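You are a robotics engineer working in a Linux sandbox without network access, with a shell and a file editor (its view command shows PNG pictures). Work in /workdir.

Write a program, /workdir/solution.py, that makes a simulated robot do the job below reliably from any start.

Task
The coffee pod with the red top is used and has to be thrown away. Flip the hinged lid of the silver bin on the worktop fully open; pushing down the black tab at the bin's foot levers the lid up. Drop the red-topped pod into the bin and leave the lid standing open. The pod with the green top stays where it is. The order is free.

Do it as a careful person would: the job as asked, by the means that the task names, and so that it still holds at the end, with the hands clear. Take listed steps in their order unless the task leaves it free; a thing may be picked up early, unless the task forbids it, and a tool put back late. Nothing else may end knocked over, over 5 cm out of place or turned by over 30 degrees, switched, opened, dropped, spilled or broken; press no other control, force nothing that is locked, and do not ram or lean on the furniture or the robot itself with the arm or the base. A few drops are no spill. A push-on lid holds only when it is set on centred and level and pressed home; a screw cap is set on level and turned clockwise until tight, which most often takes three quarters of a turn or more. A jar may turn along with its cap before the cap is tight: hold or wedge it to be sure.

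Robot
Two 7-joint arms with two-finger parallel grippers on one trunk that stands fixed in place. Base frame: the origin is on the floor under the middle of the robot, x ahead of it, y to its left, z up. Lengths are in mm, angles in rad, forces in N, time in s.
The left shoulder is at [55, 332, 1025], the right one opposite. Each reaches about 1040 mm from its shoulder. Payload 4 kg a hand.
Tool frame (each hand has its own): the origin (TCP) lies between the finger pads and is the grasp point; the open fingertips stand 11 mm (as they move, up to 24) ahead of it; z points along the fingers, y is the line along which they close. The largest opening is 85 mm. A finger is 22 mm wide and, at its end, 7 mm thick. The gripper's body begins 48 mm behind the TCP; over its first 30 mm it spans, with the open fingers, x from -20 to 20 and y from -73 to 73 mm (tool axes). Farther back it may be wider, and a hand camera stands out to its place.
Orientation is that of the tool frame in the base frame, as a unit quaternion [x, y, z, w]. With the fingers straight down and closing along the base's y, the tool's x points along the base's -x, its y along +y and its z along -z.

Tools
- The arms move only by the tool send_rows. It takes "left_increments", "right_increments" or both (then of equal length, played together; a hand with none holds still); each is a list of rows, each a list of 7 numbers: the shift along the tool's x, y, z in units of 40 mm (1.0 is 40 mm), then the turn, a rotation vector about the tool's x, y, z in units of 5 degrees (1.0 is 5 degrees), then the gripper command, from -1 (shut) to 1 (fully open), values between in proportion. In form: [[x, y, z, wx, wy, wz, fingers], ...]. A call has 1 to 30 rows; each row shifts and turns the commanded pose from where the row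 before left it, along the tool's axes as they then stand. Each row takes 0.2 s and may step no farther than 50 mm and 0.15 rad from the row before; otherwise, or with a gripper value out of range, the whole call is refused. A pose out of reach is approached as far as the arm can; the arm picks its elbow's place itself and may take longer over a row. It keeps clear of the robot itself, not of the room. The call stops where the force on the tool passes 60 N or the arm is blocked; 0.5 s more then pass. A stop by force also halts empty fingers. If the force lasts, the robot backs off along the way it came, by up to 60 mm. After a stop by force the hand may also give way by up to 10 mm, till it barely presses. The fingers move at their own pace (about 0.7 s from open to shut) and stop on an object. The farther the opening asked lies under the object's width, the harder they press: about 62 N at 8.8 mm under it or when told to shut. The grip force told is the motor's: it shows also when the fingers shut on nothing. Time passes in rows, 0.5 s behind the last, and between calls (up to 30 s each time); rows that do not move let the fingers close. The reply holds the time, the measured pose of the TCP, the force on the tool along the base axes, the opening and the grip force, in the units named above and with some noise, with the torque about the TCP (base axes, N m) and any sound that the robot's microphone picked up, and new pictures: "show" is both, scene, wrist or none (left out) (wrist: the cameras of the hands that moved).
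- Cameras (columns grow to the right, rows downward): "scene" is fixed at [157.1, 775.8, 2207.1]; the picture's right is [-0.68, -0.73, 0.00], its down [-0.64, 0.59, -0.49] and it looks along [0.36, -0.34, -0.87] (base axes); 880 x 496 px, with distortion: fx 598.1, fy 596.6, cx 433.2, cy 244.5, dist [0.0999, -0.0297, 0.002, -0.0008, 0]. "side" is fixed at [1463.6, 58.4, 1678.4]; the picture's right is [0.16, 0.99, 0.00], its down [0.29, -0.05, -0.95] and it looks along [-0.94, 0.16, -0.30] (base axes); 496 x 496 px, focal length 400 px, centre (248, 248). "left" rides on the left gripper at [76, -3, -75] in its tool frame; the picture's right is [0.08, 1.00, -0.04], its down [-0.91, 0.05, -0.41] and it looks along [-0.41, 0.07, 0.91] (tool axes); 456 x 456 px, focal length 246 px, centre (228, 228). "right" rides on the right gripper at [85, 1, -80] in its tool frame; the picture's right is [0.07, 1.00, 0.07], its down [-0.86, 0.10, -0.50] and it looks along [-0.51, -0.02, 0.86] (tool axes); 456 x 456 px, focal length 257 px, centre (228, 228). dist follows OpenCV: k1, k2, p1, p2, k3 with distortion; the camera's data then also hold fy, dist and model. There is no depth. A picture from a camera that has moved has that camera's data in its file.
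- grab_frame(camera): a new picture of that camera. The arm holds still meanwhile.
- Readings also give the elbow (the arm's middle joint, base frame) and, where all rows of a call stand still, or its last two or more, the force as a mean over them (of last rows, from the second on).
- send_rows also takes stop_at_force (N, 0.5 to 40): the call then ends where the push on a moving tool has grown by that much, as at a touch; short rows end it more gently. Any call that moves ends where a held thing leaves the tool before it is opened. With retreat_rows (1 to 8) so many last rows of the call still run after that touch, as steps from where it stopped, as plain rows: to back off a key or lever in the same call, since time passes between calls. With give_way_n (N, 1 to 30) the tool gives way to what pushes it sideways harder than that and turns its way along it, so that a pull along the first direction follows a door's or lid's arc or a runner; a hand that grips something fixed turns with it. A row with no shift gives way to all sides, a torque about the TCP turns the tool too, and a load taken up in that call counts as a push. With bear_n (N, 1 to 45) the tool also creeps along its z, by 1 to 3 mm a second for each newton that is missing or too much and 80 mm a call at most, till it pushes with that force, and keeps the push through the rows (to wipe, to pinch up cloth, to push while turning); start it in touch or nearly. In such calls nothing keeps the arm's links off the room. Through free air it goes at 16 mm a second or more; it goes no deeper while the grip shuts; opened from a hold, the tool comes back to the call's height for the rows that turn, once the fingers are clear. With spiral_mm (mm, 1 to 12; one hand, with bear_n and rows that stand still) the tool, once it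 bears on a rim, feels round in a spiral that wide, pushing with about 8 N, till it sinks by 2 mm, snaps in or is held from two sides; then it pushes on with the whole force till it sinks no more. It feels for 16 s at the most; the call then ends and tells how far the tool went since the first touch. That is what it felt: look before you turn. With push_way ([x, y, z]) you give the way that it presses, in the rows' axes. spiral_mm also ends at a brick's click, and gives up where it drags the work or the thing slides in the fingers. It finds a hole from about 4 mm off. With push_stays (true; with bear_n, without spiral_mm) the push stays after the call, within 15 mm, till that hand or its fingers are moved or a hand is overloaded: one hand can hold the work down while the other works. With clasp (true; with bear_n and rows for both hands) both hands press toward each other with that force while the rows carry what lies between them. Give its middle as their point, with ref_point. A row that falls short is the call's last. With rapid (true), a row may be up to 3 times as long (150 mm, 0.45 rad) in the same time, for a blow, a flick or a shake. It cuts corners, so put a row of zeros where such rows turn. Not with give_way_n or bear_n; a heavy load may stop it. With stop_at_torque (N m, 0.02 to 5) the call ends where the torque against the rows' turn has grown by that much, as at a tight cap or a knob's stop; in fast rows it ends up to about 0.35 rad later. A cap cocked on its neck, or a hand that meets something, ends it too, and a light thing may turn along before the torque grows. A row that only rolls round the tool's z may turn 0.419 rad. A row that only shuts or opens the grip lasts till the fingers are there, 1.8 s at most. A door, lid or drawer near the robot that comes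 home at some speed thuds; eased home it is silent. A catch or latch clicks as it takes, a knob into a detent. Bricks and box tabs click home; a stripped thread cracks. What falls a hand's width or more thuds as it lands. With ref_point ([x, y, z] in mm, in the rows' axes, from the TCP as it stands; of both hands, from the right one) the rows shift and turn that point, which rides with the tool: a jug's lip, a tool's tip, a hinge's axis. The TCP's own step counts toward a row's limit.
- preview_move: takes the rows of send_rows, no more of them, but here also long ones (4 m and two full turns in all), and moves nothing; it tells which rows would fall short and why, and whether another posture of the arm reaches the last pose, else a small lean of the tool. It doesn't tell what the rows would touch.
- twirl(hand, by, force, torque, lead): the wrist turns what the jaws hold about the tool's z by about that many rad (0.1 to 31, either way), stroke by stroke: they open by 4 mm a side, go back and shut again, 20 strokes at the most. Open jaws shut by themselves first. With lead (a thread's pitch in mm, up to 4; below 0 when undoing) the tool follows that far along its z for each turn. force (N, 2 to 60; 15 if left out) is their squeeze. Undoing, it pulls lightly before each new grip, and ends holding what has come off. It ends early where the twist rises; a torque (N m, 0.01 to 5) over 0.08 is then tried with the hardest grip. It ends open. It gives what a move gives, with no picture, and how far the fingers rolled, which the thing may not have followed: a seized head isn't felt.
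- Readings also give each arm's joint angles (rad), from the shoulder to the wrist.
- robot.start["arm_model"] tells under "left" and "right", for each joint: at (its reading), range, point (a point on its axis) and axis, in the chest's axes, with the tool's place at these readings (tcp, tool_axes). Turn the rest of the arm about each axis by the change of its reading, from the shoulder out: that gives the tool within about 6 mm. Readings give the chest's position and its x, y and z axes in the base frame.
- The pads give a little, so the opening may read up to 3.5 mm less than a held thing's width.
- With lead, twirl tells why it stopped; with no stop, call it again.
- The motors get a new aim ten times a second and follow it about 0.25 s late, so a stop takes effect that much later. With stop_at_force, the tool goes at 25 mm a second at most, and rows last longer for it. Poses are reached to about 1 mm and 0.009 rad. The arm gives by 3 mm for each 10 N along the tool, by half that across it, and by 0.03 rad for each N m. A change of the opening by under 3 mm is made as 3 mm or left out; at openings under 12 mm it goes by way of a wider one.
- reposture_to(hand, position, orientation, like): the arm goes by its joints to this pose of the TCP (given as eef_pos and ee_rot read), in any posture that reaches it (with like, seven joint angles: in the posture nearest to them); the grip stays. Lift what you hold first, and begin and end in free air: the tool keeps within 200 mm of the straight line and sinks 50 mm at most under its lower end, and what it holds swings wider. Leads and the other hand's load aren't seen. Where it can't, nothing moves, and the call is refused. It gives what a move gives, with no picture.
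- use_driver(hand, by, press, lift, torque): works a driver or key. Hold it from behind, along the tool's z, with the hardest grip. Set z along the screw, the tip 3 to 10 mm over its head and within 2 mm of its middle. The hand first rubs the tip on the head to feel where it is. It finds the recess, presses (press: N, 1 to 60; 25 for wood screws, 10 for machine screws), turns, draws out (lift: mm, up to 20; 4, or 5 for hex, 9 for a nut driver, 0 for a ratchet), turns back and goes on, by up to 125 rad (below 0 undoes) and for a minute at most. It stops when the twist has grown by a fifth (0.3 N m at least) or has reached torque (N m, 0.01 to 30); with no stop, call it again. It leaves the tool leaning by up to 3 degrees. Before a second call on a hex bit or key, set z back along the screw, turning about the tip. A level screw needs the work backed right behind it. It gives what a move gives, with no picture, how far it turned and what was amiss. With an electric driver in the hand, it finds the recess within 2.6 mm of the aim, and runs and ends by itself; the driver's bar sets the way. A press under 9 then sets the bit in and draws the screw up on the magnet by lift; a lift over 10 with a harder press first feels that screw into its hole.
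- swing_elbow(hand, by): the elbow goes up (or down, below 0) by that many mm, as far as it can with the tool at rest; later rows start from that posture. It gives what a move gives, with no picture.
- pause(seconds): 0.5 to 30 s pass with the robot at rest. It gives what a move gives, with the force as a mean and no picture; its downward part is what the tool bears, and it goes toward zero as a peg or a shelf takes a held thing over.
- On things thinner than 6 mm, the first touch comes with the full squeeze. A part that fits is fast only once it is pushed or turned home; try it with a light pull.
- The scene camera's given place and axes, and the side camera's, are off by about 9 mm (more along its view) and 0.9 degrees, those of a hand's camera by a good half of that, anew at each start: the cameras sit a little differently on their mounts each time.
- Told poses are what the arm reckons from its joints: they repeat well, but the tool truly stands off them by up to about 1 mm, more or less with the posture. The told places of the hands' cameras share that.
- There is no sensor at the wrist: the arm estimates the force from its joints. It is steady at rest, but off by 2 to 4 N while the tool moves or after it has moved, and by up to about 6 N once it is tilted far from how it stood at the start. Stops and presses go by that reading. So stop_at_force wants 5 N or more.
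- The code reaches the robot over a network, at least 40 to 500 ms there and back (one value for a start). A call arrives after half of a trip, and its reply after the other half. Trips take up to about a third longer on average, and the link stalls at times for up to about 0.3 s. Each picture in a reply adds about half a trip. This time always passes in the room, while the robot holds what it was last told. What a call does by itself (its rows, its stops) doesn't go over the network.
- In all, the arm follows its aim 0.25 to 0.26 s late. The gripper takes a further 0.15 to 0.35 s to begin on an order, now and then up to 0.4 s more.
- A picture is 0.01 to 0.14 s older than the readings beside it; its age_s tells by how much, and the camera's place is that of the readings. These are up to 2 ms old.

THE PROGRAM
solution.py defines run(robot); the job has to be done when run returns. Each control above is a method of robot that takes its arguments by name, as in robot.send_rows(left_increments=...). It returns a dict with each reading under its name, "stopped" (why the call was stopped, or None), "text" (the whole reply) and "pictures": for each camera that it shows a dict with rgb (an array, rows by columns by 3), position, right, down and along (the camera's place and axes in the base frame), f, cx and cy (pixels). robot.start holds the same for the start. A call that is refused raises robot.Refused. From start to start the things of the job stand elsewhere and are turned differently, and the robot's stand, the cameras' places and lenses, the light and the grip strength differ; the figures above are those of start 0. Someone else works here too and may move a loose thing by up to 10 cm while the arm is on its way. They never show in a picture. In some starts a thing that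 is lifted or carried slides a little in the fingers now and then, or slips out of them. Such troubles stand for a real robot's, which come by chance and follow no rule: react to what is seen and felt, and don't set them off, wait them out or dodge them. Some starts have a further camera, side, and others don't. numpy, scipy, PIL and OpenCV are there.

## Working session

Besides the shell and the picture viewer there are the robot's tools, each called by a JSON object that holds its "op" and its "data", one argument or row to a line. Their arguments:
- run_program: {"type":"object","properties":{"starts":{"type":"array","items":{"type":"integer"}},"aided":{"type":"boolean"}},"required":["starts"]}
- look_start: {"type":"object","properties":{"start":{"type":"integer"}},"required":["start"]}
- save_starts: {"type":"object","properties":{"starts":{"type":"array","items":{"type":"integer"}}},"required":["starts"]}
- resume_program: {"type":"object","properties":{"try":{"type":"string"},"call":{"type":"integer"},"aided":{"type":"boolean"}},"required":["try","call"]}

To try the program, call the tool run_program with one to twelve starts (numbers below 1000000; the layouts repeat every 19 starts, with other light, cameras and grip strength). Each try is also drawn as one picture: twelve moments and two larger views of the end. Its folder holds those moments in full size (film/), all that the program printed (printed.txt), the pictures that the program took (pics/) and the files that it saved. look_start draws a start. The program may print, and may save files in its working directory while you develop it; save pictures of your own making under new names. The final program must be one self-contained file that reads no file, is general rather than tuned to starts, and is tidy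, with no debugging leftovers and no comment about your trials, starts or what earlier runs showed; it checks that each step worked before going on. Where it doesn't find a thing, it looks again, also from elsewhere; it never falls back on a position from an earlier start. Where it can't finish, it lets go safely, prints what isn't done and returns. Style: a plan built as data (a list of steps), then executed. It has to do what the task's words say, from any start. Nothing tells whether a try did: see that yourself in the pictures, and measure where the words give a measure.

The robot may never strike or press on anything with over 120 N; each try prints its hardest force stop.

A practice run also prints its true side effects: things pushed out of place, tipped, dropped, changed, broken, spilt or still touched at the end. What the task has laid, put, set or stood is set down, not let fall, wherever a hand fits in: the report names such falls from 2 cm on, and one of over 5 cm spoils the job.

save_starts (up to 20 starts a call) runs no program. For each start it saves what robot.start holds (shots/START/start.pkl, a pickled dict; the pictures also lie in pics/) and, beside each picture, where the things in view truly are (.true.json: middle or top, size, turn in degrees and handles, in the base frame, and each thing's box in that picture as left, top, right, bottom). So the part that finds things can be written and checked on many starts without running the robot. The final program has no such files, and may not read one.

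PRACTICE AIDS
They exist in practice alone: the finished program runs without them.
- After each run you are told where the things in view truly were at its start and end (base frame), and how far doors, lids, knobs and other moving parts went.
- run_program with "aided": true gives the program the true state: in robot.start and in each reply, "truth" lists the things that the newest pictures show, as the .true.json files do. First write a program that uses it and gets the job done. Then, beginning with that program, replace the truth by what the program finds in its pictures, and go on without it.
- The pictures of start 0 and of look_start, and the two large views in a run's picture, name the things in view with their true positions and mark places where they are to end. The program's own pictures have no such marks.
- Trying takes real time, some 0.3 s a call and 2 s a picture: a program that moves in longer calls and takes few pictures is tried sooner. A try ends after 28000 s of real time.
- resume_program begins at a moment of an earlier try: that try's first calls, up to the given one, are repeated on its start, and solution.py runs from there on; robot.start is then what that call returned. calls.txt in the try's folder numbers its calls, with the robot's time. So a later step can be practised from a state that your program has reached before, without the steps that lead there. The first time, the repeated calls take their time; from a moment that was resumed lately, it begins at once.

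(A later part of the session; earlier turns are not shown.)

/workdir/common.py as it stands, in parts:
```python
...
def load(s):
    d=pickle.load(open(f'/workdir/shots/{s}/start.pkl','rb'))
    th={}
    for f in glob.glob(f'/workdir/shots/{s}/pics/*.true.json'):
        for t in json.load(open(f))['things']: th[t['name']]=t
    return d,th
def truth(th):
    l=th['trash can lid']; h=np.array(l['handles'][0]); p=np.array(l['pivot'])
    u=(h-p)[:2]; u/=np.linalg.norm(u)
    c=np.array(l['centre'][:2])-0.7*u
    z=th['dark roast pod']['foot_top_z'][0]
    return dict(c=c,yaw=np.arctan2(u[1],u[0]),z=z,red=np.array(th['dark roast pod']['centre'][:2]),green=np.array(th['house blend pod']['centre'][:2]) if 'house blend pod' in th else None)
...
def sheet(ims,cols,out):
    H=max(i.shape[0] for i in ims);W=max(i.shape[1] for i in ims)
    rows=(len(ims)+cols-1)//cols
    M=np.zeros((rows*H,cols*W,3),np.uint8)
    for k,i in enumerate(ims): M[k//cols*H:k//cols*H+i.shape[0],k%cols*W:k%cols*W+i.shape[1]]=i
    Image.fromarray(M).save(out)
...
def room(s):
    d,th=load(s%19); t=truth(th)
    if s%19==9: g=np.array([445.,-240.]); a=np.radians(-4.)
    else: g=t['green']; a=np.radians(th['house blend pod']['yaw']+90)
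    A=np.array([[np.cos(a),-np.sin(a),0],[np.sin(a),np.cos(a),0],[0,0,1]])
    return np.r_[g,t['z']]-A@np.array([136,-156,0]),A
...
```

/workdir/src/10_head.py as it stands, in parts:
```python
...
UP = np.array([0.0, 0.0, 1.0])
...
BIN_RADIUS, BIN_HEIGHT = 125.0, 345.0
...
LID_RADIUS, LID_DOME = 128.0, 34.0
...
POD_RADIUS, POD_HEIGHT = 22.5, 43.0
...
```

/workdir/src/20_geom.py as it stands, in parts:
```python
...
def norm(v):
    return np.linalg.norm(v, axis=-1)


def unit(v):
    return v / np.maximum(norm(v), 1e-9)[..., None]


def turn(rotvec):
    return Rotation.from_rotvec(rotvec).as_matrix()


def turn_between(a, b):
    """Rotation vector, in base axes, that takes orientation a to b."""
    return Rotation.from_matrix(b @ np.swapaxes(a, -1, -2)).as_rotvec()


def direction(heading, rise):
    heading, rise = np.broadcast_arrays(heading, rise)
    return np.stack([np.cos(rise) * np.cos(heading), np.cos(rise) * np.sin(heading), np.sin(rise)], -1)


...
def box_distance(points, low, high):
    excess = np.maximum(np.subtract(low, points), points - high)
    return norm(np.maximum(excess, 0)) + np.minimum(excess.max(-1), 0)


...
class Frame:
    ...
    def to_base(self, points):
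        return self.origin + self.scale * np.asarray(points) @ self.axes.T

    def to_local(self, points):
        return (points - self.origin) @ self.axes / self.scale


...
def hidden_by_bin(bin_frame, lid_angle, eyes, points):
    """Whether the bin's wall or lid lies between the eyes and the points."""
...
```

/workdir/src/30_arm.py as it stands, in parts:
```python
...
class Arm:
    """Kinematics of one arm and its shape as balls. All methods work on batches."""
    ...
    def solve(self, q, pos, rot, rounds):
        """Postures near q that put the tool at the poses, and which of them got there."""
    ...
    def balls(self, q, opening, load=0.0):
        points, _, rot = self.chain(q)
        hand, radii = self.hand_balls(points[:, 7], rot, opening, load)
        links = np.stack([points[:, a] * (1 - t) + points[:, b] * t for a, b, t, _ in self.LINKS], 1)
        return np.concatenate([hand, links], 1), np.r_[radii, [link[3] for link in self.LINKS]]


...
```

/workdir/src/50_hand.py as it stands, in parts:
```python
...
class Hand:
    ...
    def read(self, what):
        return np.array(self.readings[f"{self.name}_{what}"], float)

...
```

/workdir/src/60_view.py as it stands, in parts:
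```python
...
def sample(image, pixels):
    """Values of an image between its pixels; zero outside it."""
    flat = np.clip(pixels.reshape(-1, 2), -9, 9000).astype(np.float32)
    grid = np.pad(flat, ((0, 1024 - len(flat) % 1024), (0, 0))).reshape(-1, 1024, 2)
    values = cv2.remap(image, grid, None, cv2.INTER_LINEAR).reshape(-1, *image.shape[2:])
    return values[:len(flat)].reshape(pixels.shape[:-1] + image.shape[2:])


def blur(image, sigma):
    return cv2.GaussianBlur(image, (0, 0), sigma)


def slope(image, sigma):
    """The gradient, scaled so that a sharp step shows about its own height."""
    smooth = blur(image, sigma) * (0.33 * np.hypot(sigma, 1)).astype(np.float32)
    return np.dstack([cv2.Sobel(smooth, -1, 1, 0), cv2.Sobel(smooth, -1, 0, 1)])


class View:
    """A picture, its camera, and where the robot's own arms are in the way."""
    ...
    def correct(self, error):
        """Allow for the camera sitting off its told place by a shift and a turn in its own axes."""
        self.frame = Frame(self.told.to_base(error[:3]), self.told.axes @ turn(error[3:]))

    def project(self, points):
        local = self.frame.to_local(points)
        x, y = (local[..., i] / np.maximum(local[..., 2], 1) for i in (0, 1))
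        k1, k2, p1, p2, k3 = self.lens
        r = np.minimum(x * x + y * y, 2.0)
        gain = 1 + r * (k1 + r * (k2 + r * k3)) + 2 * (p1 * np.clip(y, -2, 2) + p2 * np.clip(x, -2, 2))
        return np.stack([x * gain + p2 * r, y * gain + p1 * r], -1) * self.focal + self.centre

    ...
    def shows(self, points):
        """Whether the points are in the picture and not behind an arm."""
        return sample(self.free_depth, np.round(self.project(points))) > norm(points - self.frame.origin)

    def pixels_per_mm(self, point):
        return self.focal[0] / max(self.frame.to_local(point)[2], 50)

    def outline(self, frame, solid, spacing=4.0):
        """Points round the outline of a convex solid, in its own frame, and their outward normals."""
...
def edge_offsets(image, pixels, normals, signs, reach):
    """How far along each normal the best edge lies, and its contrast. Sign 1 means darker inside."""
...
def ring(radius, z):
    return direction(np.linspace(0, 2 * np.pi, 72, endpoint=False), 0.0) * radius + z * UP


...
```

View /workdir/v/a.png

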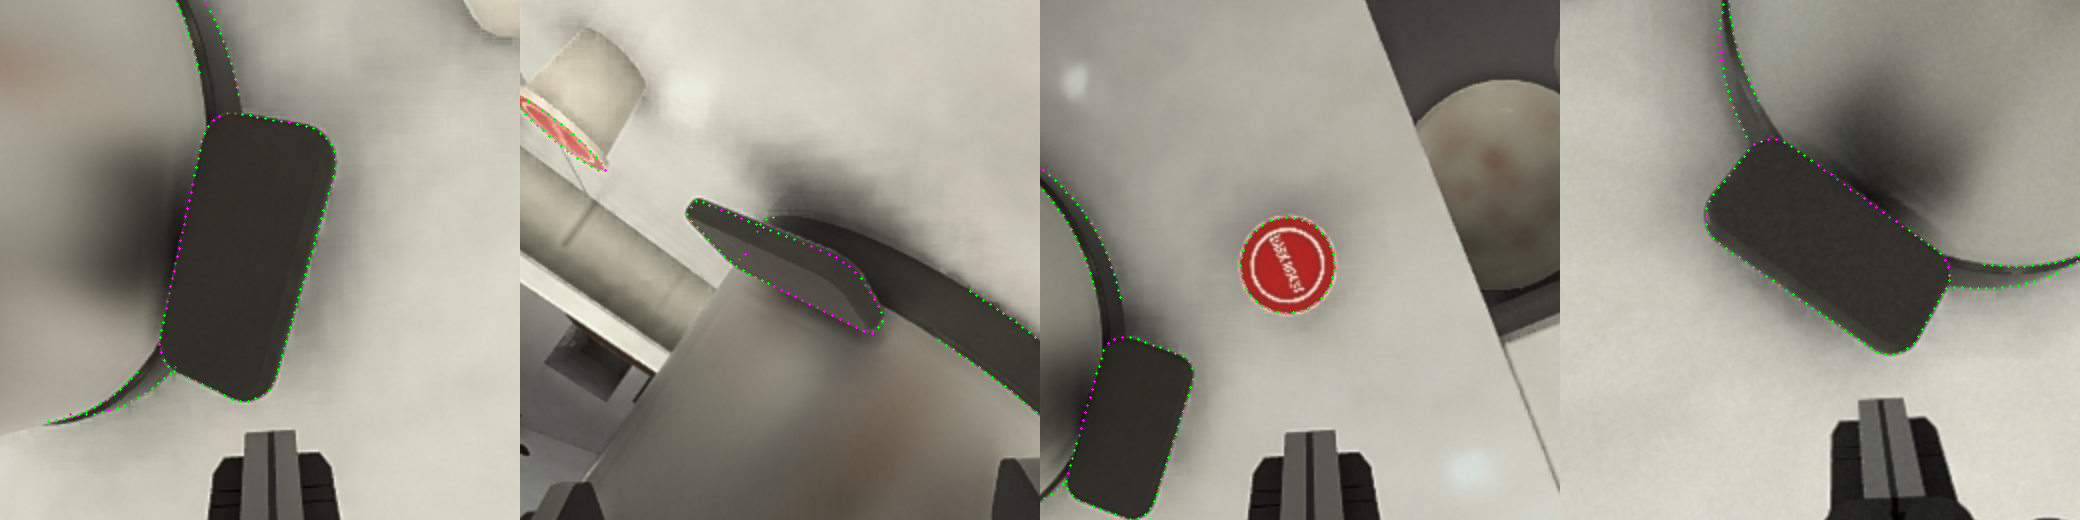

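```bash
cd /workdir; cat > src/65_find.py <<'E'
# ------------------------------------------------------------------------ searching a picture

PEDAL = tab(126.0, 174.5, 47.0, 11.0, 37.0, 43.5)
LIP = tab(110.0, 149.0, 40.0, 9.0, 349.0, 354.0)
KNUCKLE = tab(-131.0, -120.0, 35.0, 1.0, 310.0, 352.0)
# Convex parts, and whether they are darker (1) or brighter (-1) than what lies round them.
BIN_PARTS = ((ring(124.5, 3.0), 1), (ring(122.3, 27.5), -1), (ring(123.5, 338.0), 1), (PEDAL, 1))
LID_SHELL = np.r_[ring(LID_RADIUS - 1.5, -4), ring(LID_RADIUS - 1.5, 4), ring(100, 18), ring(55, 29), ring(5, 33)]
POD_TOP = ring(23.2, POD_HEIGHT + 0.7)


def grid(centre, span, step, axes=np.eye(3)):
    """A level square of points, [along x, along y]."""
    line = np.arange(-span, span + step / 2, step)
    return centre + line[:, None, None] * axes[:, 0] + line[None, :, None] * axes[:, 1]


def ground_colour(view, centre):
    """The colour of the pale worktop round a place on it."""
    points = grid(centre, 280, 10).reshape(-1, 3)
    colours = sample(view.rgb, view.project(points))[view.shows(points)]
    if len(colours) < 20:
        colours = view.rgb[::8, ::8].reshape(-1, 3)
    pale = colours.min(1)
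    return np.median(colours[pale >= np.percentile(pale, 60)], 0)


def search_bin(view, centre, span, scales):
    """The foot of the upright drum, with its dark bands, that fits the picture best."""
    step = 7.0 if span > 200 else 4.0
    feet = grid(centre, span, step).reshape(-1, 1, 3)
    feet = feet[view.shows(feet + np.outer([0, 170, 345], UP)).any(1) | (span < 200)]
    gradient = slope(np.sqrt(view.grey), np.clip(0.5 * step * view.pixels_per_mm(centre), 1, 2.5))
    to_eye = view.frame.origin - feet
    facing = np.arctan2(to_eye[..., 1], to_eye[..., 0])
    half = np.arccos(np.minimum(BIN_RADIUS / norm(to_eye[..., :2]), 0.9))
    near, all_round = facing + half * np.linspace(-0.9, 0.9, 18), facing + np.linspace(-3, 3, 28)
    best = (-np.inf, None, None)
    for scale in scales:
        def response(bearing, radius, z, sign, upright=False):
            points = feet + scale * (radius * direction(bearing, 0.0) + np.multiply.outer(z, UP))
            pixels = view.project(points)
            tangent = unit(view.project(points + (UP if upright else direction(bearing + np.pi / 2, 0.0))) - pixels)
            g = sample(gradient, pixels)
            across = g[..., 1] * tangent[..., 0] - g[..., 0] * tangent[..., 1]
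            strength = (sign * across if sign else np.abs(across)) - 2 * np.abs((g * tangent).sum(-1))
            return np.clip(strength / 0.12, 0, 1).sum(1)

        score = (response(near, 124.5, 3.0, 1) + response(near, 122.3, 27.5, -1) + response(near, 123.5, 338.0, 1)
                 + response(all_round, 126.5, 353.0, 0)
                 + sum(response(facing + side * half, 122.3, np.linspace(50, 320, 9), 0, True) for side in (-1, 1)))
        if score.max() > best[0]:
            best = (score.max(), feet[score.argmax(), 0], scale)
    return best[1:]


def heading_evidence(view, bin_frame, headings):
    """For each heading of the shut bin, how well its dark pedal, lip and hinge agree with the picture."""
    shade = blur(view.grey, 0.8) / ground_colour(view, bin_frame.origin).mean()
    evidence = np.zeros(len(headings))
    for k, heading in enumerate(headings):
        frame = replace(bin_frame, axes=turn(heading * UP))
        for solid, weight in ((PEDAL, 1.5), (LIP, 1.0), (KNUCKLE, 1.0)):
            size = view.pixels_per_mm(frame.to_base(solid[0]))
            points, normals = view.outline(frame, solid, 6 * size)
            clear = norm(points[:, :2]) > (131 if solid is LIP else 124)
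            points, normals = frame.to_base(points[clear]), normals[clear]
            seen = view.shows(points) & ~hidden_by_bin(frame, 0, view.frame.origin, points)
            pixels, reach = view.project(points[seen]), normals[seen] * max(7 * size, 2.5)
            inside, outside = sample(shade, pixels - reach), sample(shade, pixels + reach)
            evidence[k] += weight * (np.clip((outside - inside) / 0.3, -0.5, 1)
                                     - np.clip((inside - 0.45) / 0.2, 0, 1)).sum()
    return evidence


def search_worktop(view, bin_frame):
    """The worktop's free corner, from its front edge, its end and the rim of the sink."""
    step, span = 8.0, 1200.0
    tint = blur(view.rgb, 1.0) / ground_colour(view, bin_frame.origin)
    pale = np.clip((tint.min(2) - 0.62) / 0.1, -1, 1).astype(np.float32)
    x, y = np.meshgrid(np.arange(-64, 600, step), np.arange(-1400, 72, step), indexing="ij")
    x, y = x + step / 2, y + step / 2
    top = (x > 0) & (y < 0) & ~((x > 133) & (x < 445) & (y < -825) & (y > -1295))
    border = ndimage.maximum_filter(top, 15) & ~ndimage.minimum_filter(top, 15)
    template = (np.where(top, 1, -1) * np.where(border, 1, 0.15)).astype(np.float32)
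    points = grid(bin_frame.origin, span, step)
    known = view.shows(points) & ~hidden_by_bin(bin_frame, 0, view.frame.origin, points)
    plan = sample(pale, view.project(points)) * known

    def fit(heading):
        axes = turn(heading * UP)
        turned = grid(np.zeros(3), span, step, axes)
        score = cv2.matchTemplate(sample(plan, (turned[..., 1::-1] + span) / step), template, cv2.TM_CCORR)
        first = bin_frame.origin + turned[np.unravel_index(score.argmax(), score.shape)]
        return score.max(), heading, Frame(first - axes @ [x[0, 0], y[0, 0], 0], axes)

    rough = max(map(fit, np.radians(np.arange(-90, 120, 3.0))), key=lambda found: found[0])[1]
    return max(map(fit, rough + np.radians(np.arange(-3, 3.1, 0.5))), key=lambda found: found[0])[2]


def search_basket(views, worktop):
    """The places beyond the worktop's end where the wire basket may stand, in the worktop's frame."""
    bow = direction(0.0, np.linspace(0, np.pi, 24)) * BASKET_RADIUS + BASKET_BOW * UP
    legs = [[side * BASKET_RADIUS, 0, z] for side in (-1, 1) for z in np.linspace(-150, BASKET_BOW, 8)]
    wires = np.r_[bow, legs, ring(*BASKET_RIM)[::2]]
    places = grid(np.array([320.0, 260.0, 0.0]), 150, 6).reshape(-1, 3)
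    points = worktop.to_base(places[:, None] + wires)
    score = np.zeros(len(places))
    for view in views:
        size = view.pixels_per_mm(points.mean((0, 1)))
        width = 2 * int(6 * size + 1.5) + 1
        thin = cv2.morphologyEx(np.log(blur(view.rgb.max(2), 0.6) + 0.05), cv2.MORPH_BLACKHAT, np.ones((width, width)))
        thin = np.minimum(thin, 0.8)
        thin = blur(thin, max(5 * size, 1)) - blur(thin, 40 * size)
        score += (sample(thin, view.project(points)) * view.shows(points)).mean(1)
    return places, score


def hue_match(rgb, colour):
    """How purely red or green white-balanced pixels are, from 0 to 1."""
    r, g, b = np.moveaxis(rgb, -1, 0)
    if colour == "red":
        return np.clip((r - np.maximum(g, b) - 0.7 * np.maximum(g - b, 0)) / (r + 0.08) / 0.55, 0, 1)
    return np.clip((g - np.maximum(r, b)) / (g + 0.08) / 0.25, 0, 1)


def search_pod(view, colour, worktop, bin_frame, lid_angle):
    """The foot of the pod that stands on the worktop with that colour on top, or None."""
    step = 3.0
    tops = grid(worktop.to_base([320, -450, POD_HEIGHT]), 540, step, worktop.axes)
    seen = view.shows(tops) & ~hidden_by_bin(bin_frame, lid_angle, view.frame.origin, tops)
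    local = worktop.to_local(tops)
    allowed = seen & (box_distance(local, (0, -1000, 0), (680, 0, 99)) < 12)
    allowed &= box_distance(local, (150, -1300, 0), (430, -845, 99)) > 0
    if not allowed.any():
        return None
    white = ground_colour(view, tops[allowed].mean(0) - POD_HEIGHT * UP)
    match = hue_match(sample(blur(view.rgb, 0.7), view.project(tops)) / white, colour).astype(np.float32)
    offsets = grid(np.zeros(3), 45, step)
    far, sector = norm(offsets), (np.arctan2(offsets[..., 1], offsets[..., 0]) * 3 // np.pi) % 6

    def mean_over(mask):
        return cv2.filter2D(match, -1, (mask / mask.sum()).astype(np.float32))

    inside = np.sort([mean_over((far < 22) & (sector == k)) for k in range(6)], 0)
    around = np.sort([mean_over((far > 28) & (far < 42) & (sector == k)) for k in range(6)], 0)
    score = (0.7 * inside.mean(0) + 0.3 * inside[0] - 0.6 * around.mean(0) - 0.8 * around[2]) * allowed
    best = np.unravel_index(score.argmax(), score.shape)
    search_pod.dbg = (score[best], np.max(score * (norm(tops - tops[best]) > 45)))
    return tops[best] - POD_HEIGHT * UP if score[best] > 0.33 else None


E
cat > src/70_belief.py <<'E'
# -------------------------------------------------------------------- what is known of the scene

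class Belief:
    """A Kalman filter over where the things stand and how each camera sits on its mount."""
    LEVEL, BIN, LID, POD_SCALE = [0], [1, 2, 3, 4], [5], [10]
    PODS = {"red": [6, 7], "green": [8, 9]}
    CAMERAS = {name: list(range(11 + 6 * k, 17 + 6 * k)) for k, name in enumerate(("scene", "side", "left", "right"))}
    HEADINGS = np.radians(np.arange(0, 360, 2.5))

    def __init__(self):
        fixed, hand = [8, 8, 18, 0.013, 0.013, 0.013], [4, 4, 9, 0.008, 0.008, 0.008]
        self.mean = np.r_[WORKTOP_HEIGHT, 700, 0, 0, 1, 0, 0, 0, 0, 0, 1, np.zeros(24)]
        self.cov = np.diag(np.r_[9, 1e3, 1e3, 3, 0.025, 0, [1e3] * 4, 0.025, fixed, fixed, hand, hand] ** 2)
        self.heading_votes = np.zeros(len(self.HEADINGS))
        self.found = set()
        self.worktop = self.baskets = None

    def bin_at(self, state):
        x, y, heading, scale = state[self.BIN]
        return Frame(np.array([x, y, state[0]]), turn(heading * UP), scale)

    def pod_at(self, state, colour):
        return Frame(state[self.PODS[colour] + self.LEVEL], np.eye(3), state[self.POD_SCALE[0]])

    @property
    def bin(self):
        return self.bin_at(self.mean)

    @property
    def lid(self):
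        return self.mean[self.LID[0]]

    def pod(self, colour):
        return self.pod_at(self.mean, colour)

    def assume(self, indices, values, spreads):
        """Forget what was known of these quantities."""
        self.mean[indices] = values
        self.cov[indices] = self.cov[:, indices] = 0
        self.cov[indices, indices] = np.square(spreads)

    def align(self, view):
        view.correct(self.mean[self.CAMERAS[view.name]])
        return view

    def fit(self, view, image, guess, indices, frame_at, parts, usable, reaches=(6, 4, 2.5, 2)):
        """Match a thing's outlines to the edges in a picture, beginning at a guess of the state.

        Returns the new mean and covariance, the share of the outline that was found, and how
        unlikely the result was; or None where too little of the thing is in view.
        """
        camera = self.CAMERAS[view.name]
        indices, state = indices + camera, guess.copy()
        prior, spread = self.cov[np.ix_(indices, indices)], self.cov[:, indices]

        def pixels_at(trial, points):
            view.correct(trial[camera])
            return view.project(frame_at(trial).to_base(points))

        for reach in reaches:
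            view.correct(state[camera])
            outlines = [view.outline(frame_at(state), solid, 3.0) for solid, _ in parts]
            keep = [usable(state, solid, points) for (solid, _), (points, _) in zip(parts, outlines)]
            points, normals = (np.concatenate([o[i][k] for o, k in zip(outlines, keep)]) for i in (0, 1))
            signs = np.repeat([sign for _, sign in parts], [k.sum() for k in keep])
            if len(points) < 10:
                self.align(view)
                return None
            pixels = pixels_at(state, points)
            offsets, contrast = edge_offsets(image, pixels, normals, signs, reach)
            jac = np.stack([((pixels_at(state + 1e-4 * np.eye(len(state))[i], points) - pixels) * normals).sum(1)
                            for i in indices], 1) / 1e-4
            wanted = offsets + jac @ (state - self.mean)[indices]
            trust = np.clip(contrast / 0.1 - 0.2, 0, 1) / (0.25 * (1 + len(points) / 25))
            residual = offsets / reach
            for _ in range(4):
                weighted = jac.T * (trust / (1 + (residual / 0.8) ** 2))
                gain = np.linalg.solve(np.eye(len(indices)) + weighted @ jac @ prior, weighted)
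                residual = wanted - jac @ prior @ gain @ wanted
            state = self.mean + spread @ gain @ wanted
        self.align(view)
        cov = self.cov - spread @ gain @ jac @ spread.T
        share = np.mean((np.abs(residual) < 1.2) & (contrast > 0.035))
        return state, (cov + cov.T) / 2, share, (gain @ wanted) @ prior @ (gain @ wanted)

    def update(self, view, image, guess, loose, spreads, *model):
        """Take a picture of a thing into account. Where it can't be squared, the thing was moved."""
        before = self.mean.copy(), self.cov.copy()
        found = self.fit(view, image, guess, *model)
        if not found or found[2] < 0.55 or found[3] > 30:
            self.assume(loose, guess[loose], spreads)
            found = self.fit(view, image, guess, *model)
        self.dbg = found and (round(found[2], 2), round(found[3], 1))
        good = bool(found) and found[2] >= 0.55 and found[3] <= 45
        self.mean, self.cov = found[:2] if good else before
        self.align(view)
        return good

    def see_bin(self, view):
        """Find the bin in a picture. Returns whether it was seen."""
        def usable(state, solid, points):
            frame = self.bin_at(state)
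            spots = frame.to_base(points * [1.015, 1.015, 1])
            keep = view.shows(spots) & ~hidden_by_bin(frame, self.lid, view.frame.origin, spots)
            if solid is PEDAL:
                return keep & (points[:, 0] > 132)
            eye = frame.to_local(view.frame.origin)
            keep &= (unit(eye - points)[:, :2] * unit(points[:, :2])).sum(1) > 0.12
            return keep & (eye[2] > solid[0, 2] + 30) & ((np.abs(points[:, 1]) > 55) | (PEDAL is not parts[-1][0]))

        self.align(view)
        known, guess = "bin" in self.found, self.mean.copy()
        foot, scale = search_bin(view, self.bin.origin, 140 if known else 1000,
                                 [self.bin.scale] if known else [0.96, 1.0, 1.04])
        guess[self.BIN] = foot[0], foot[1], guess[3], scale
        image, indices = blur(np.sqrt(view.grey), 0.7), self.LEVEL + self.BIN
        parts = BIN_PARTS[:3]
        drum = self.fit(view, image, guess, indices, self.bin_at, parts, usable)
        ...


E
cat > t_find.py <<'E'
import sys,time
from common import *
BASKET_RADIUS,BASKET_BOW,BASKET_RIM,WORKTOP_HEIGHT=160,135,(150,105),914
exec(''.join(open(f).read() for f in sorted(glob.glob('src/[1-6]*.py'))))
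def views(d):
    arms={n:Arm(n,d) for n in('left','right')}
    b=[arms[a].balls(np.array(d[a+'_joint angles'])[None],85) for a in arms]
    return {n:View(n,p,(np.concatenate([x[0][0] for x in b]),np.concatenate([x[1] for x in b]))) for n,p in d['pictures'].items()}
if __name__=='__main__':
  for s in map(int,sys.argv[1:]):
    d,th=load(s); t=truth(th); V=views(d); v=V['scene']; t0=time.time()
    foot,sc=search_bin(v,np.array([700,0,914.]),1000,[.96,1,1.04]); t1=time.time()
    B=Frame(foot,np.eye(3),sc); Hs=np.radians(np.arange(0,360,2.5)); ev=heading_evidence(v,B,Hs); h=Hs[ev.argmax()]
    second=ev[np.cos(Hs-h)<np.cos(.5)].max()
    W=search_worktop(v,B); O,A=room(s)
    r=search_pod(v,'red',W,B,0); rd=search_pod.dbg; g=search_pod(v,'green',W,B,0); gd=search_pod.dbg
    print(s,(foot[:2]-t['c']).round(),sc,'yaw',round((np.degrees(h-t['yaw'])+180)%360-180),round(ev.max()),round(second),'W',(W.origin-O)[:2].round(),np.degrees(turn_between(A,W.axes)[2]).round(1),'red',r is not None and (r[:2]-t['red']).round(),np.round(rd,2),'gr',g is not None and (g-O-A@[136,-156,0])[:2].round(),np.round(gd,2),round(time.time()-t0))
E
export OMP_NUM_THREADS=1; (python3 t_find.py $(seq 0 19) > /tmp/a.txt 2>&1 & python3 t_find.py $(seq 20 39) > /tmp/b.txt 2>&1; wait); cat /tmp/a.txt /tmp/b.txt | tr -s ' '
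```

```text
0 [-17. 13.] 1 yaw 0 85 -21 W [-21. 25.] -0.5 red [-18. 12.] [0.61 0.22] gr [-18. 15.] [0.84 0.02] 4
1 [17. 4.] 0.96 yaw 1 4 -21 W [23. 1.] -1.0 red [17. -7.] [0.8 0.22] gr [21. 1.] [0.79 0.07] 3
2 [-19. 1.] 0.96 yaw -3 2 -14 W [-25. 8.] 0.0 red [-22. 2.] [0.73 0.08] gr False [0.01 0.01] 4
3 [13. 6.] 1 yaw 2 39 -6 W [2. 3.] 0.5 red [22. 5.] [0.71 0.31] gr [9. 4.] [0.67 0.01] 4
4 [8. 6.] 1 yaw 0 43 9 W [9. 7.] 0.5 red [13. 17.] [0.78 0.12] gr [12. 3.] [0.76 0.01] 4
5 [-20. 13.] 1 yaw -1 33 4 W [-31. 13.] -0.5 red [-23. 10.] [0.86 0.08] gr [-22. 11.] [0.81 0.02] 5
6 [11. 13.] 1 yaw -179 5 1 W [ 4. 14.] 0.0 red [ 6. 20.] [0.76 0.05] gr False [0.07 0.02] 4
7 [-0. 7.] 1 yaw 0 48 18 W [-5. 5.] 1.0 red [ 6. 14.] [0.8 0.34] gr [-1. 7.] [0.8 0.11] 3
8 [ 2. 16.] 1 yaw -1 15 -2 W [-0. 29.] 0.5 red [ 1. 23.] [0.88 0.28] gr [ 1. 18.] [0.91 0.23] 4
9 [22. 16.] 1 yaw -1 25 -13 W [33. 26.] -2.5 red [29. 23.] [0.84 0.14] gr [22. 12.] [0.91 0.02] 3
10 [7. 2.] 1 yaw 1 85 -2 W [9. 9.] -0.5 red [11. 4.] [0.71 0.04] gr False [0.01 0.01] 4
11 [-2. -7.] 0.96 yaw 1 14 -28 W [-2. -6.] -0.5 red [ 0. -6.] [0.85 0.15] gr [ -2. -13.] [0.79 0.01] 6
12 [-26. -6.] 1 yaw -1 57 -17 W [-37. -6.] -1.0 red [-29. -14.] [0.76 0.14] gr [-31. -7.] [0.78 0.01] 4
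13 [ 20. -11.] 0.96 yaw -1 4 -20 W [ 12. -10.] 0.5 red [14. -4.] [0.87 0.39] gr False [0.07 0.01] 4
14 [-17. 14.] 1 yaw -2 60 -12 W [-5. 31.] -1.0 red [-16. 18.] [0.78 0.02] gr False [0.11 0.02] 4
15 [ 1. -0.] 0.96 yaw 1 13 4 W [-3. 9.] -0.5 red [-3. 2.] [0.68 0.13] gr [ 6. -5.] [0.86 0.11] 4
16 [-6. -6.] 1 yaw -179 27 21 W [-21. -7.] 0.5 red [-9. -4.] [0.65 0.31] gr [-13. -5.] [0.8 0.12] 4
17 [-11. -7.] 1 yaw 1 4 -9 W [-23. -12.] 0.0 red [-18. -9.] [0.8 0.13] gr [-14. -2.] [0.89 0.08] 4
18 [ 9. -2.] 1 yaw 149 5 -8 W [-10. -12.] 0.5 red [ 3. -10.] [0.85 0.11] gr [ 0. -0.] [0.83 0.04] 4
19 [-3. 6.] 0.96 yaw -2 71 -9 W [-9. -0.] 0.0 red [4. 5.] [0.71 0.15] gr [1. 1.] [0.92 0.01] 4
20 [-4. 4.] 0.96 yaw -2 56 -12 W [-18. 10.] 0.0 red [-12. 7.] [0.77 0.4 ] gr [1. 3.] [0.86 0. ] 4
21 [ 2. 15.] 1 yaw 2 40 5 W [-10. 10.] 1.0 red [ 6. 21.] [0.76 0.11] gr [-1. 14.] [0.81 0.17] 3
22 [-8. 6.] 1 yaw 0 42 1 W [-8. 4.] 0.5 red [-6. 12.] [0.71 0.12] gr [-7. 3.] [0.68 0.01] 4
23 [-13. -22.] 1 yaw 0 82 6 W [-11. -32.] -1.0 red [-14. -28.] [0.83 0.15] gr [-15. -19.] [0.87 0.12] 4
24 [15. 6.] 1 yaw 2 59 -9 W [11. 11.] -0.5 red [12. 6.] [0.63 0.26] gr [17. 7.] [0.81 0.01] 4
25 [-3. -1.] 1 yaw 24 -3 -9 W [-4. -2.] -0.5 red [-5. -2.] [0.77 0.12] gr [-1. -5.] [0.81 0.08] 4
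26 [-14. 0.] 0.96 yaw 3 56 0 W [-22. 8.] 0.5 red [-12. 8.] [0.77 0.29] gr False [0.01 0.01] 4
27 [2. 2.] 1 yaw -1 6 -8 W [-15. 3.] 1.5 red [3. 7.] [0.76 0.16] gr [-4. 3.] [0.92 0.04] 3
28 [22. 9.] 1 yaw 1 17 -4 W [24. 12.] -2.5 red [24. 15.] [0.78 0.28] gr [17. 4.] [0.83 0.02] 3
29 [-7. 2.] 1 yaw 1 79 -1 W [-5. -2.] -0.5 red [-10. -1.] [0.83 0.07] gr False [0.01 0.01] 5
30 [-2. 14.] 1 yaw 1 35 -24 W [-7. 19.] 0.0 red [-3. 14.] [0.71 0.14] gr [-3. 16.] [0.75 0.01] 5
31 [-5. 29.] 1 yaw -1 59 0 W [-17. 16.] 0.5 red [ 3. 24.] [0.34 0.1 ] gr [-15. 30.] [0.92 0.07] 4
32 [-22. 10.] 1 yaw -1 30 -19 W [-50. 16.] 1.0 red [-23. 11.] [0.68 0.15] gr False [0.02 0.01] 4
33 [-10. -7.] 1 yaw -2 89 7 W [-4. -8.] -0.5 red [-10. -3.] [0.79 0.15] gr [-4. -4.] [0.83 0.19] 4
34 [-6. -0.] 0.96 yaw -1 24 0 W [-4. 3.] -0.5 red [-8. 1.] [0.83 0.13] gr [ 1. -2.] [0.92 0.12] 4
35 [ 8. -13.] 1 yaw -179 34 14 W [ 5. -35.] -0.0 red [ 5. -22.] [0.82 0.27] gr [ 4. -11.] [0.83 0.3 ] 5
36 [10. 7.] 1 yaw -126 7 -5 W [16. 21.] -0.5 red [ 1. 11.] [0.8 0.12] gr [19. 8.] [0.81 0.19] 5
37 [ 2. 12.] 1 yaw -84 -14 -17 W [-12. 3.] 0.0 red [-5. 8.] [0.74 0.09] gr [-3. 18.] [0.78 0.01] 4
38 [4. 6.] 1 yaw -2 43 1 W [-5. -2.] 0.5 red [7. 5.] [0.73 0.05] gr [6. 4.] [0.75 0.05] 4
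39 [-4. -3.] 0.96 yaw 1 20 -21 W [ -4. -19.] 0.0 red [ -6. -11.] [0.87 0.34] gr [-7. -8.] [0.84 0.05] 4
```

```bash
cd /workdir; cat > ov2.py <<'E'
from t_find import *
exec(open('src/70_belief.py').read())
ims=[]
def show(v,t,target,half):
    b=Belief(); b.assume([0,1,2,3,4],[t['z'],*t['c'],t['yaw'],1],[.3,.3,.3,.003,0])
    B=b.bin
    def usable(state,solid,points):
        X=B.to_base(points*[1.015,1.015,1]); return v.shows(X)&~hidden_by_bin(B,0,v.frame.origin,X)
    r=b.fit(v,blur(np.sqrt(v.grey),.7),b.mean,[0,1,2,3,4],b.bin_at,BIN_PARTS,usable,(12,8,4,2,2)); b.mean=r[0]; b.align(v); print(r[2:],b.mean[b.CAMERAS[v.name]].round(3))
    c=v.project(B.to_base(target)); k=200/(half*v.pixels_per_mm(B.to_base(target)))
    M=np.array([[k,0,200-k*c[0]],[0,k,200-k*c[1]]]); im=cv2.warpAffine((v.rgb**.7*255).astype(np.uint8),M,(400,400),flags=cv2.INTER_CUBIC)
    for sol,col in((LIP,(0,255,0)),(KNUCKLE,(0,255,0)),(LID_SHELL,(255,0,255)),(BIN_PARTS[2][0],(0,255,255))):
        for q in v.project(B.to_base(v.outline(B,sol,7/k)[0])): cv2.circle(im,tuple(np.int32(M@np.r_[q,1]+.5)),0,col,-1)
    ims.append(im)
for s,i in[(18,3),(14,3),(14,4),(37,10)]:
    st,out=pickle.load(open(f'runs/009_start{s}/views.pkl','rb')); t=truth(load(s)[1]); arms={n:Arm(n,st) for n in('left','right')}
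    n,rd,r=out[i]; b=[arms[a].balls(np.array(rd[a+'_joint angles'])[None],min(85,rd[a+'_width'])) for a in arms]
    show(View(n,r['pictures'][n],(np.concatenate([x[0][0] for x in b]),np.concatenate([x[1] for x in b]))),t,[70,0,355],130)
for s,c in[(16,'scene'),(35,'scene'),(3,'side'),(1,'side')]:
    d,th=load(s); show(views(d)[c],truth(th),[-40,0,345],160)
sheet(ims,4,'v/a.png')
E
python3 ov2.py
```

```text
(np.float64(0.7301587301587301), np.float64(2.4432082086701454)) [ 4.035e+00 -4.560e-01  4.571e+00 -0.000e+00  3.000e-03 -8.000e-03]
(np.float64(0.7632850241545893), np.float64(3.4099888207890197)) [-4.855e+00  4.126e+00 -2.678e+00 -5.000e-03 -2.000e-03 -5.000e-03]
(np.float64(0.9622641509433962), np.float64(2.354480290380955)) [-2.694  2.972 -2.428 -0.004 -0.005 -0.006]
(np.float64(0.7443181818181818), np.float64(3.8372208857768673)) [-2.3790e+00 -5.5100e-01 -1.1414e+01 -6.0000e-03 -9.0000e-03 -1.0000e-03]
(np.float64(0.8280254777070064), np.float64(1.4790174894623127)) [ 2.853e+00 -1.770e+00 -5.373e+00 -2.000e-03 -5.000e-03  1.300e-02]
(np.float64(0.867816091954023), np.float64(0.5674578433659047)) [ 2.470e+00  7.460e-01  5.811e+00 -3.000e-03  7.000e-03 -0.000e+00]
(np.float64(0.8898305084745762), np.float64(0.3105191883935714)) [-1.397e+00 -2.141e+00 -4.256e+00  4.000e-03 -3.000e-03 -2.000e-03]
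(np.float64(0.9465648854961832), np.float64(0.4333839245334855)) [-0.696  0.182  1.048  0.004 -0.005  0.005]
```

View /workdir/v/a.png

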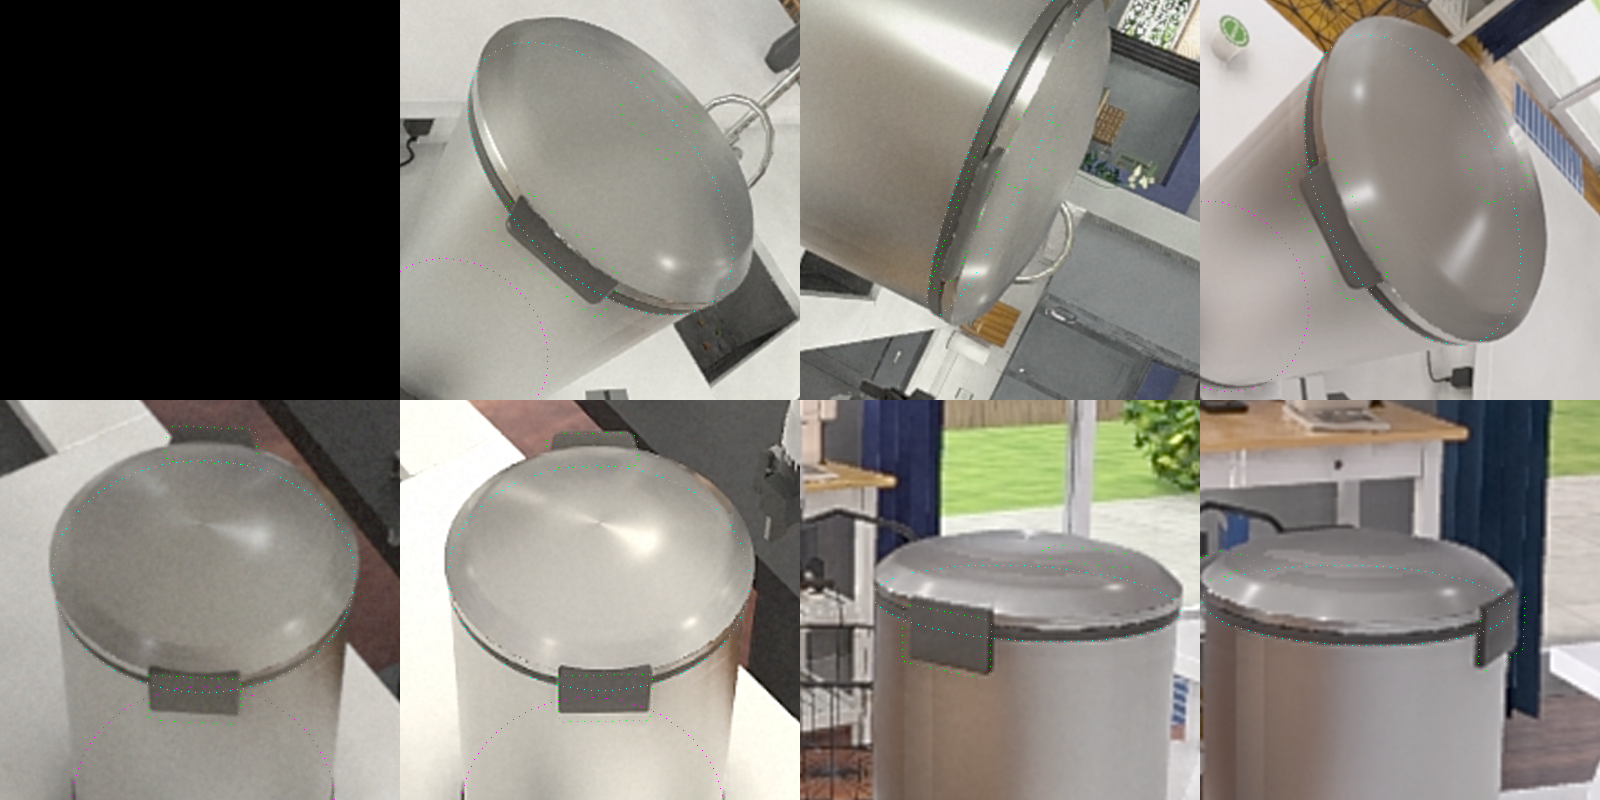

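```bash
cd /workdir; cat > calib2.py <<'E'
from t_find import *
from scipy.optimize import least_squares
exec(open('src/70_belief.py').read())
data=[]
def add(v,t):
    b=Belief(); b.assume([0,1,2,3,4],[t['z'],*t['c'],t['yaw'],1],[.3,.3,.3,.003,0])
    B=b.bin
    def usable(state,solid,points):
        X=B.to_base(points*[1.015,1.015,1]); return v.shows(X)&~hidden_by_bin(B,0,v.frame.origin,X)
    r=b.fit(v,blur(np.sqrt(v.grey),.7),b.mean,[0,1,2,3,4],b.bin_at,BIN_PARTS,usable,(12,8,4,2,2))
    if r and r[2]>.72: b.mean=r[0]; b.align(v); data.append((v,B))
for s in(18,14,37):
    st,out=pickle.load(open(f'runs/009_start{s}/views.pkl','rb')); t=truth(load(s)[1]); arms={n:Arm(n,st) for n in('left','right')}
    for n,rd,r in out:
        b=[arms[a].balls(np.array(rd[a+'_joint angles'])[None],min(85,rd[a+'_width'])) for a in arms]
        add(View(n,r['pictures'][n],(np.concatenate([x[0][0] for x in b]),np.concatenate([x[1] for x in b]))),t)
for s in range(40):
    d,th=load(s); V=views(d)
    for c in('scene','side'): add(V[c],truth(th))
print(len(data))
P0=dict(lo=147,lw=37,lc=6,ll=349,lh=354,ki=-128,ko=-118,kw=35,kl=313,kh=362,r0=126,z0=346,r1=126,z1=353,z2=368,z3=378,z4=382)
keys=list(P0); x0=np.array(list(P0.values()),float); x=x0.copy()
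def parts(x):
    p=dict(zip(keys,x))
    return [(tab(110,p['lo'],p['lw'],p['lc'],p['ll'],p['lh']),1),(tab(p['ki'],p['ko'],p['kw'],1,p['kl'],p['kh']),1),(np.r_[ring(p['r0'],p['z0']),ring(p['r1'],p['z1']),ring(108,p['z2']),ring(65,p['z3']),ring(10,p['z4'])],0)]
for reach in(3,2,2):
    obs=[]
    for v,B in data:
        g=blur(np.sqrt(v.grey),.7)
        for i,(sol,sg) in enumerate(parts(x)):
            pts,nr=v.outline(B,sol,3)
            if not len(pts): continue
            X=B.to_base(pts); ok=v.shows(X)
            if i<2: ok&=~hidden_by_bin(B,0,v.frame.origin,B.to_base(pts*[1.04,1.04,1]))
            if i==0: ok&=norm(pts[:,:2])>131
            if i==2: ok&=pts[:,2]>349
            if ok.sum()<3: continue
            px=v.project(X[ok]); d,c=edge_offsets(g,px,nr[ok],np.full(ok.sum(),sg),reach); good=c>.04
            if good.sum()>2: obs.append((v,B,i,(px+d[:,None]*nr[ok])[good],nr[ok][good]))
    def res(x):
        ps=parts(x); R=[(x-x0)/4]
        for v,B,i,tg,nr in obs:
            r=(v.project(B.to_base(ps[i][0]))@nr.T).max(0)-(tg*nr).sum(1); R.append(np.sign(r)*np.sqrt(np.log1p((r/.7)**2))*.7)
        return np.concatenate(R)
    so=least_squares(res,x,max_nfev=8); x=so.x; print(np.sqrt(np.mean(so.fun**2)).round(2),{k:round(float(a),1) for k,a in zip(keys,x)})
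# basket shape with the calibrated fixed cameras
pickle.dump([(v.name,v.told.origin,v.frame.origin,v.frame.axes) for v,B in data],open('camfix.pkl','wb'))
E
OMP_NUM_THREADS=1 python3 calib2.py
cat > t_basket.py <<'E'
from t_find import *
import t_find
fix={tuple(a[1]):Frame(a[2],a[3]) for a in pickle.load(open('camfix.pkl','rb'))}
D={}
for s in range(38):
    V=views(load(s)[0])
    for v in V.values(): v.frame=fix.get(tuple(v.told.origin),v.frame)
    D[s]=V,Frame(*room(s))
par=dict(r=160,bow=135,rr=150,rz=105)
def ev(p,ss):
    t_find.BASKET_RADIUS,t_find.BASKET_BOW,t_find.BASKET_RIM=p['r'],p['bow'],(p['rr'],p['rz'])
    return [search_basket([D[s][0][c] for c in cams],D[s][1]) for s in ss]
cams=('scene','side','left'); ss=[3,6,9,11,12,22]
best=sum(x[1].max() for x in ev(par,ss))
for stp in(12,12,6):
    for k in par:
        for sg in(-1,1):
            p=dict(par); p[k]+=sg*stp; sc=sum(x[1].max() for x in ev(p,ss))
            if sc>best: best,par=sc,p; break
print(par,best)
for l in range(19):
    o=[]
    for cams in(('scene','side','left'),('scene','left')):
        for pl,sc in ev(par,[l,l+19]):
            b=pl[sc.argmax()]; o.append(f"{b[0]:.0f},{b[1]:.0f} {sc.max():.2f}/{sc[norm(pl-b)>45].max():.2f}")
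    print(l,' | '.join(o))
E
OMP_NUM_THREADS=1 python3 t_basket.py
```

```text
102
0.57 {'lo': 143.6, 'lw': 34.5, 'lc': 5.8, 'll': 348.1, 'lh': 356.8, 'ki': -124.5, 'ko': -119.4, 'kw': 34.6, 'kl': 312.1, 'kh': 359.7, 'r0': 124.6, 'z0': 346.0, 'r1': 124.9, 'z1': 357.6, 'z2': 371.6, 'z3': 376.3, 'z4': 379.7}
0.5 {'lo': 143.6, 'lw': 34.9, 'lc': 7.6, 'll': 350.4, 'lh': 357.0, 'ki': -124.3, 'ko': -119.4, 'kw': 34.7, 'kl': 311.8, 'kh': 359.3, 'r0': 124.6, 'z0': 346.0, 'r1': 124.9, 'z1': 357.9, 'z2': 371.9, 'z3': 377.6, 'z4': 379.9}
0.49 {'lo': 144.2, 'lw': 35.3, 'lc': 8.6, 'll': 351.5, 'lh': 356.6, 'ki': -124.3, 'ko': -119.4, 'kw': 34.8, 'kl': 311.8, 'kh': 359.2, 'r0': 124.5, 'z0': 346.0, 'r1': 124.9, 'z1': 358.0, 'z2': 371.9, 'z3': 378.8, 'z4': 379.9}
{'r': 154, 'bow': 141, 'rr': 138, 'rz': 111} 1.2312866186257452
0 332,206 0.02/0.02 | 332,206 0.09/0.06 | 332,206 0.02/0.02 | 200,206 0.04/0.03
1 296,158 0.08/0.04 | 296,158 0.03/0.03 | 308,170 0.05/0.03 | 170,146 0.02/0.01
2 224,224 0.07/0.05 | 428,128 0.01/0.00 | 224,176 0.01/0.01 | 428,128 0.01/0.00
3 290,218 0.21/0.10 | 296,212 0.15/0.08 | 290,218 0.15/0.08 | 278,200 0.12/0.08
4 290,218 0.17/0.10 | 290,212 0.07/0.04 | 290,218 0.07/0.05 | 296,158 0.03/0.03
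5 266,200 0.23/0.11 | 260,200 0.19/0.08 | 266,200 0.16/0.08 | 266,200 0.11/0.07
6 326,182 0.10/0.07 | 410,188 0.06/0.05 | 326,182 0.10/0.07 | 374,122 0.03/0.03
7 320,194 0.12/0.06 | 332,182 0.15/0.12 | 332,182 0.05/0.03 | 326,182 0.11/0.07
8 302,176 0.08/0.04 | 302,182 0.05/0.03 | 254,110 0.03/0.02 | 278,146 0.03/0.03
9 308,194 0.14/0.09 | 284,170 0.20/0.07 | 320,188 0.09/0.07 | 302,194 0.09/0.07
10 332,158 0.26/0.07 | 332,152 0.24/0.07 | 326,158 0.21/0.09 | 332,152 0.19/0.06
11 290,152 0.36/0.07 | 296,152 0.39/0.07 | 290,158 0.21/0.06 | 290,158 0.25/0.09
12 308,128 0.27/0.08 | 302,128 0.14/0.06 | 302,128 0.16/0.04 | 302,122 0.08/0.04
13 242,128 0.26/0.08 | 236,134 0.24/0.09 | 242,128 0.26/0.08 | 236,134 0.19/0.06
14 296,182 0.13/0.06 | 332,200 0.04/0.04 | 374,254 0.04/0.04 | 332,200 0.04/0.04
15 260,128 0.12/0.06 | 260,128 0.12/0.05 | 260,128 0.07/0.03 | 260,128 0.05/0.02
16 236,206 0.08/0.06 | 302,326 0.06/0.05 | 170,122 0.00/0.00 | 170,110 0.00/0.00
17 338,212 0.04/0.03 | 344,212 0.09/0.08 | 170,134 0.00/0.00 | 170,176 0.00/0.00
18 278,218 0.12/0.09 | 332,128 0.08/0.05 | 332,116 0.07/0.07 | 332,128 0.07/0.05
```

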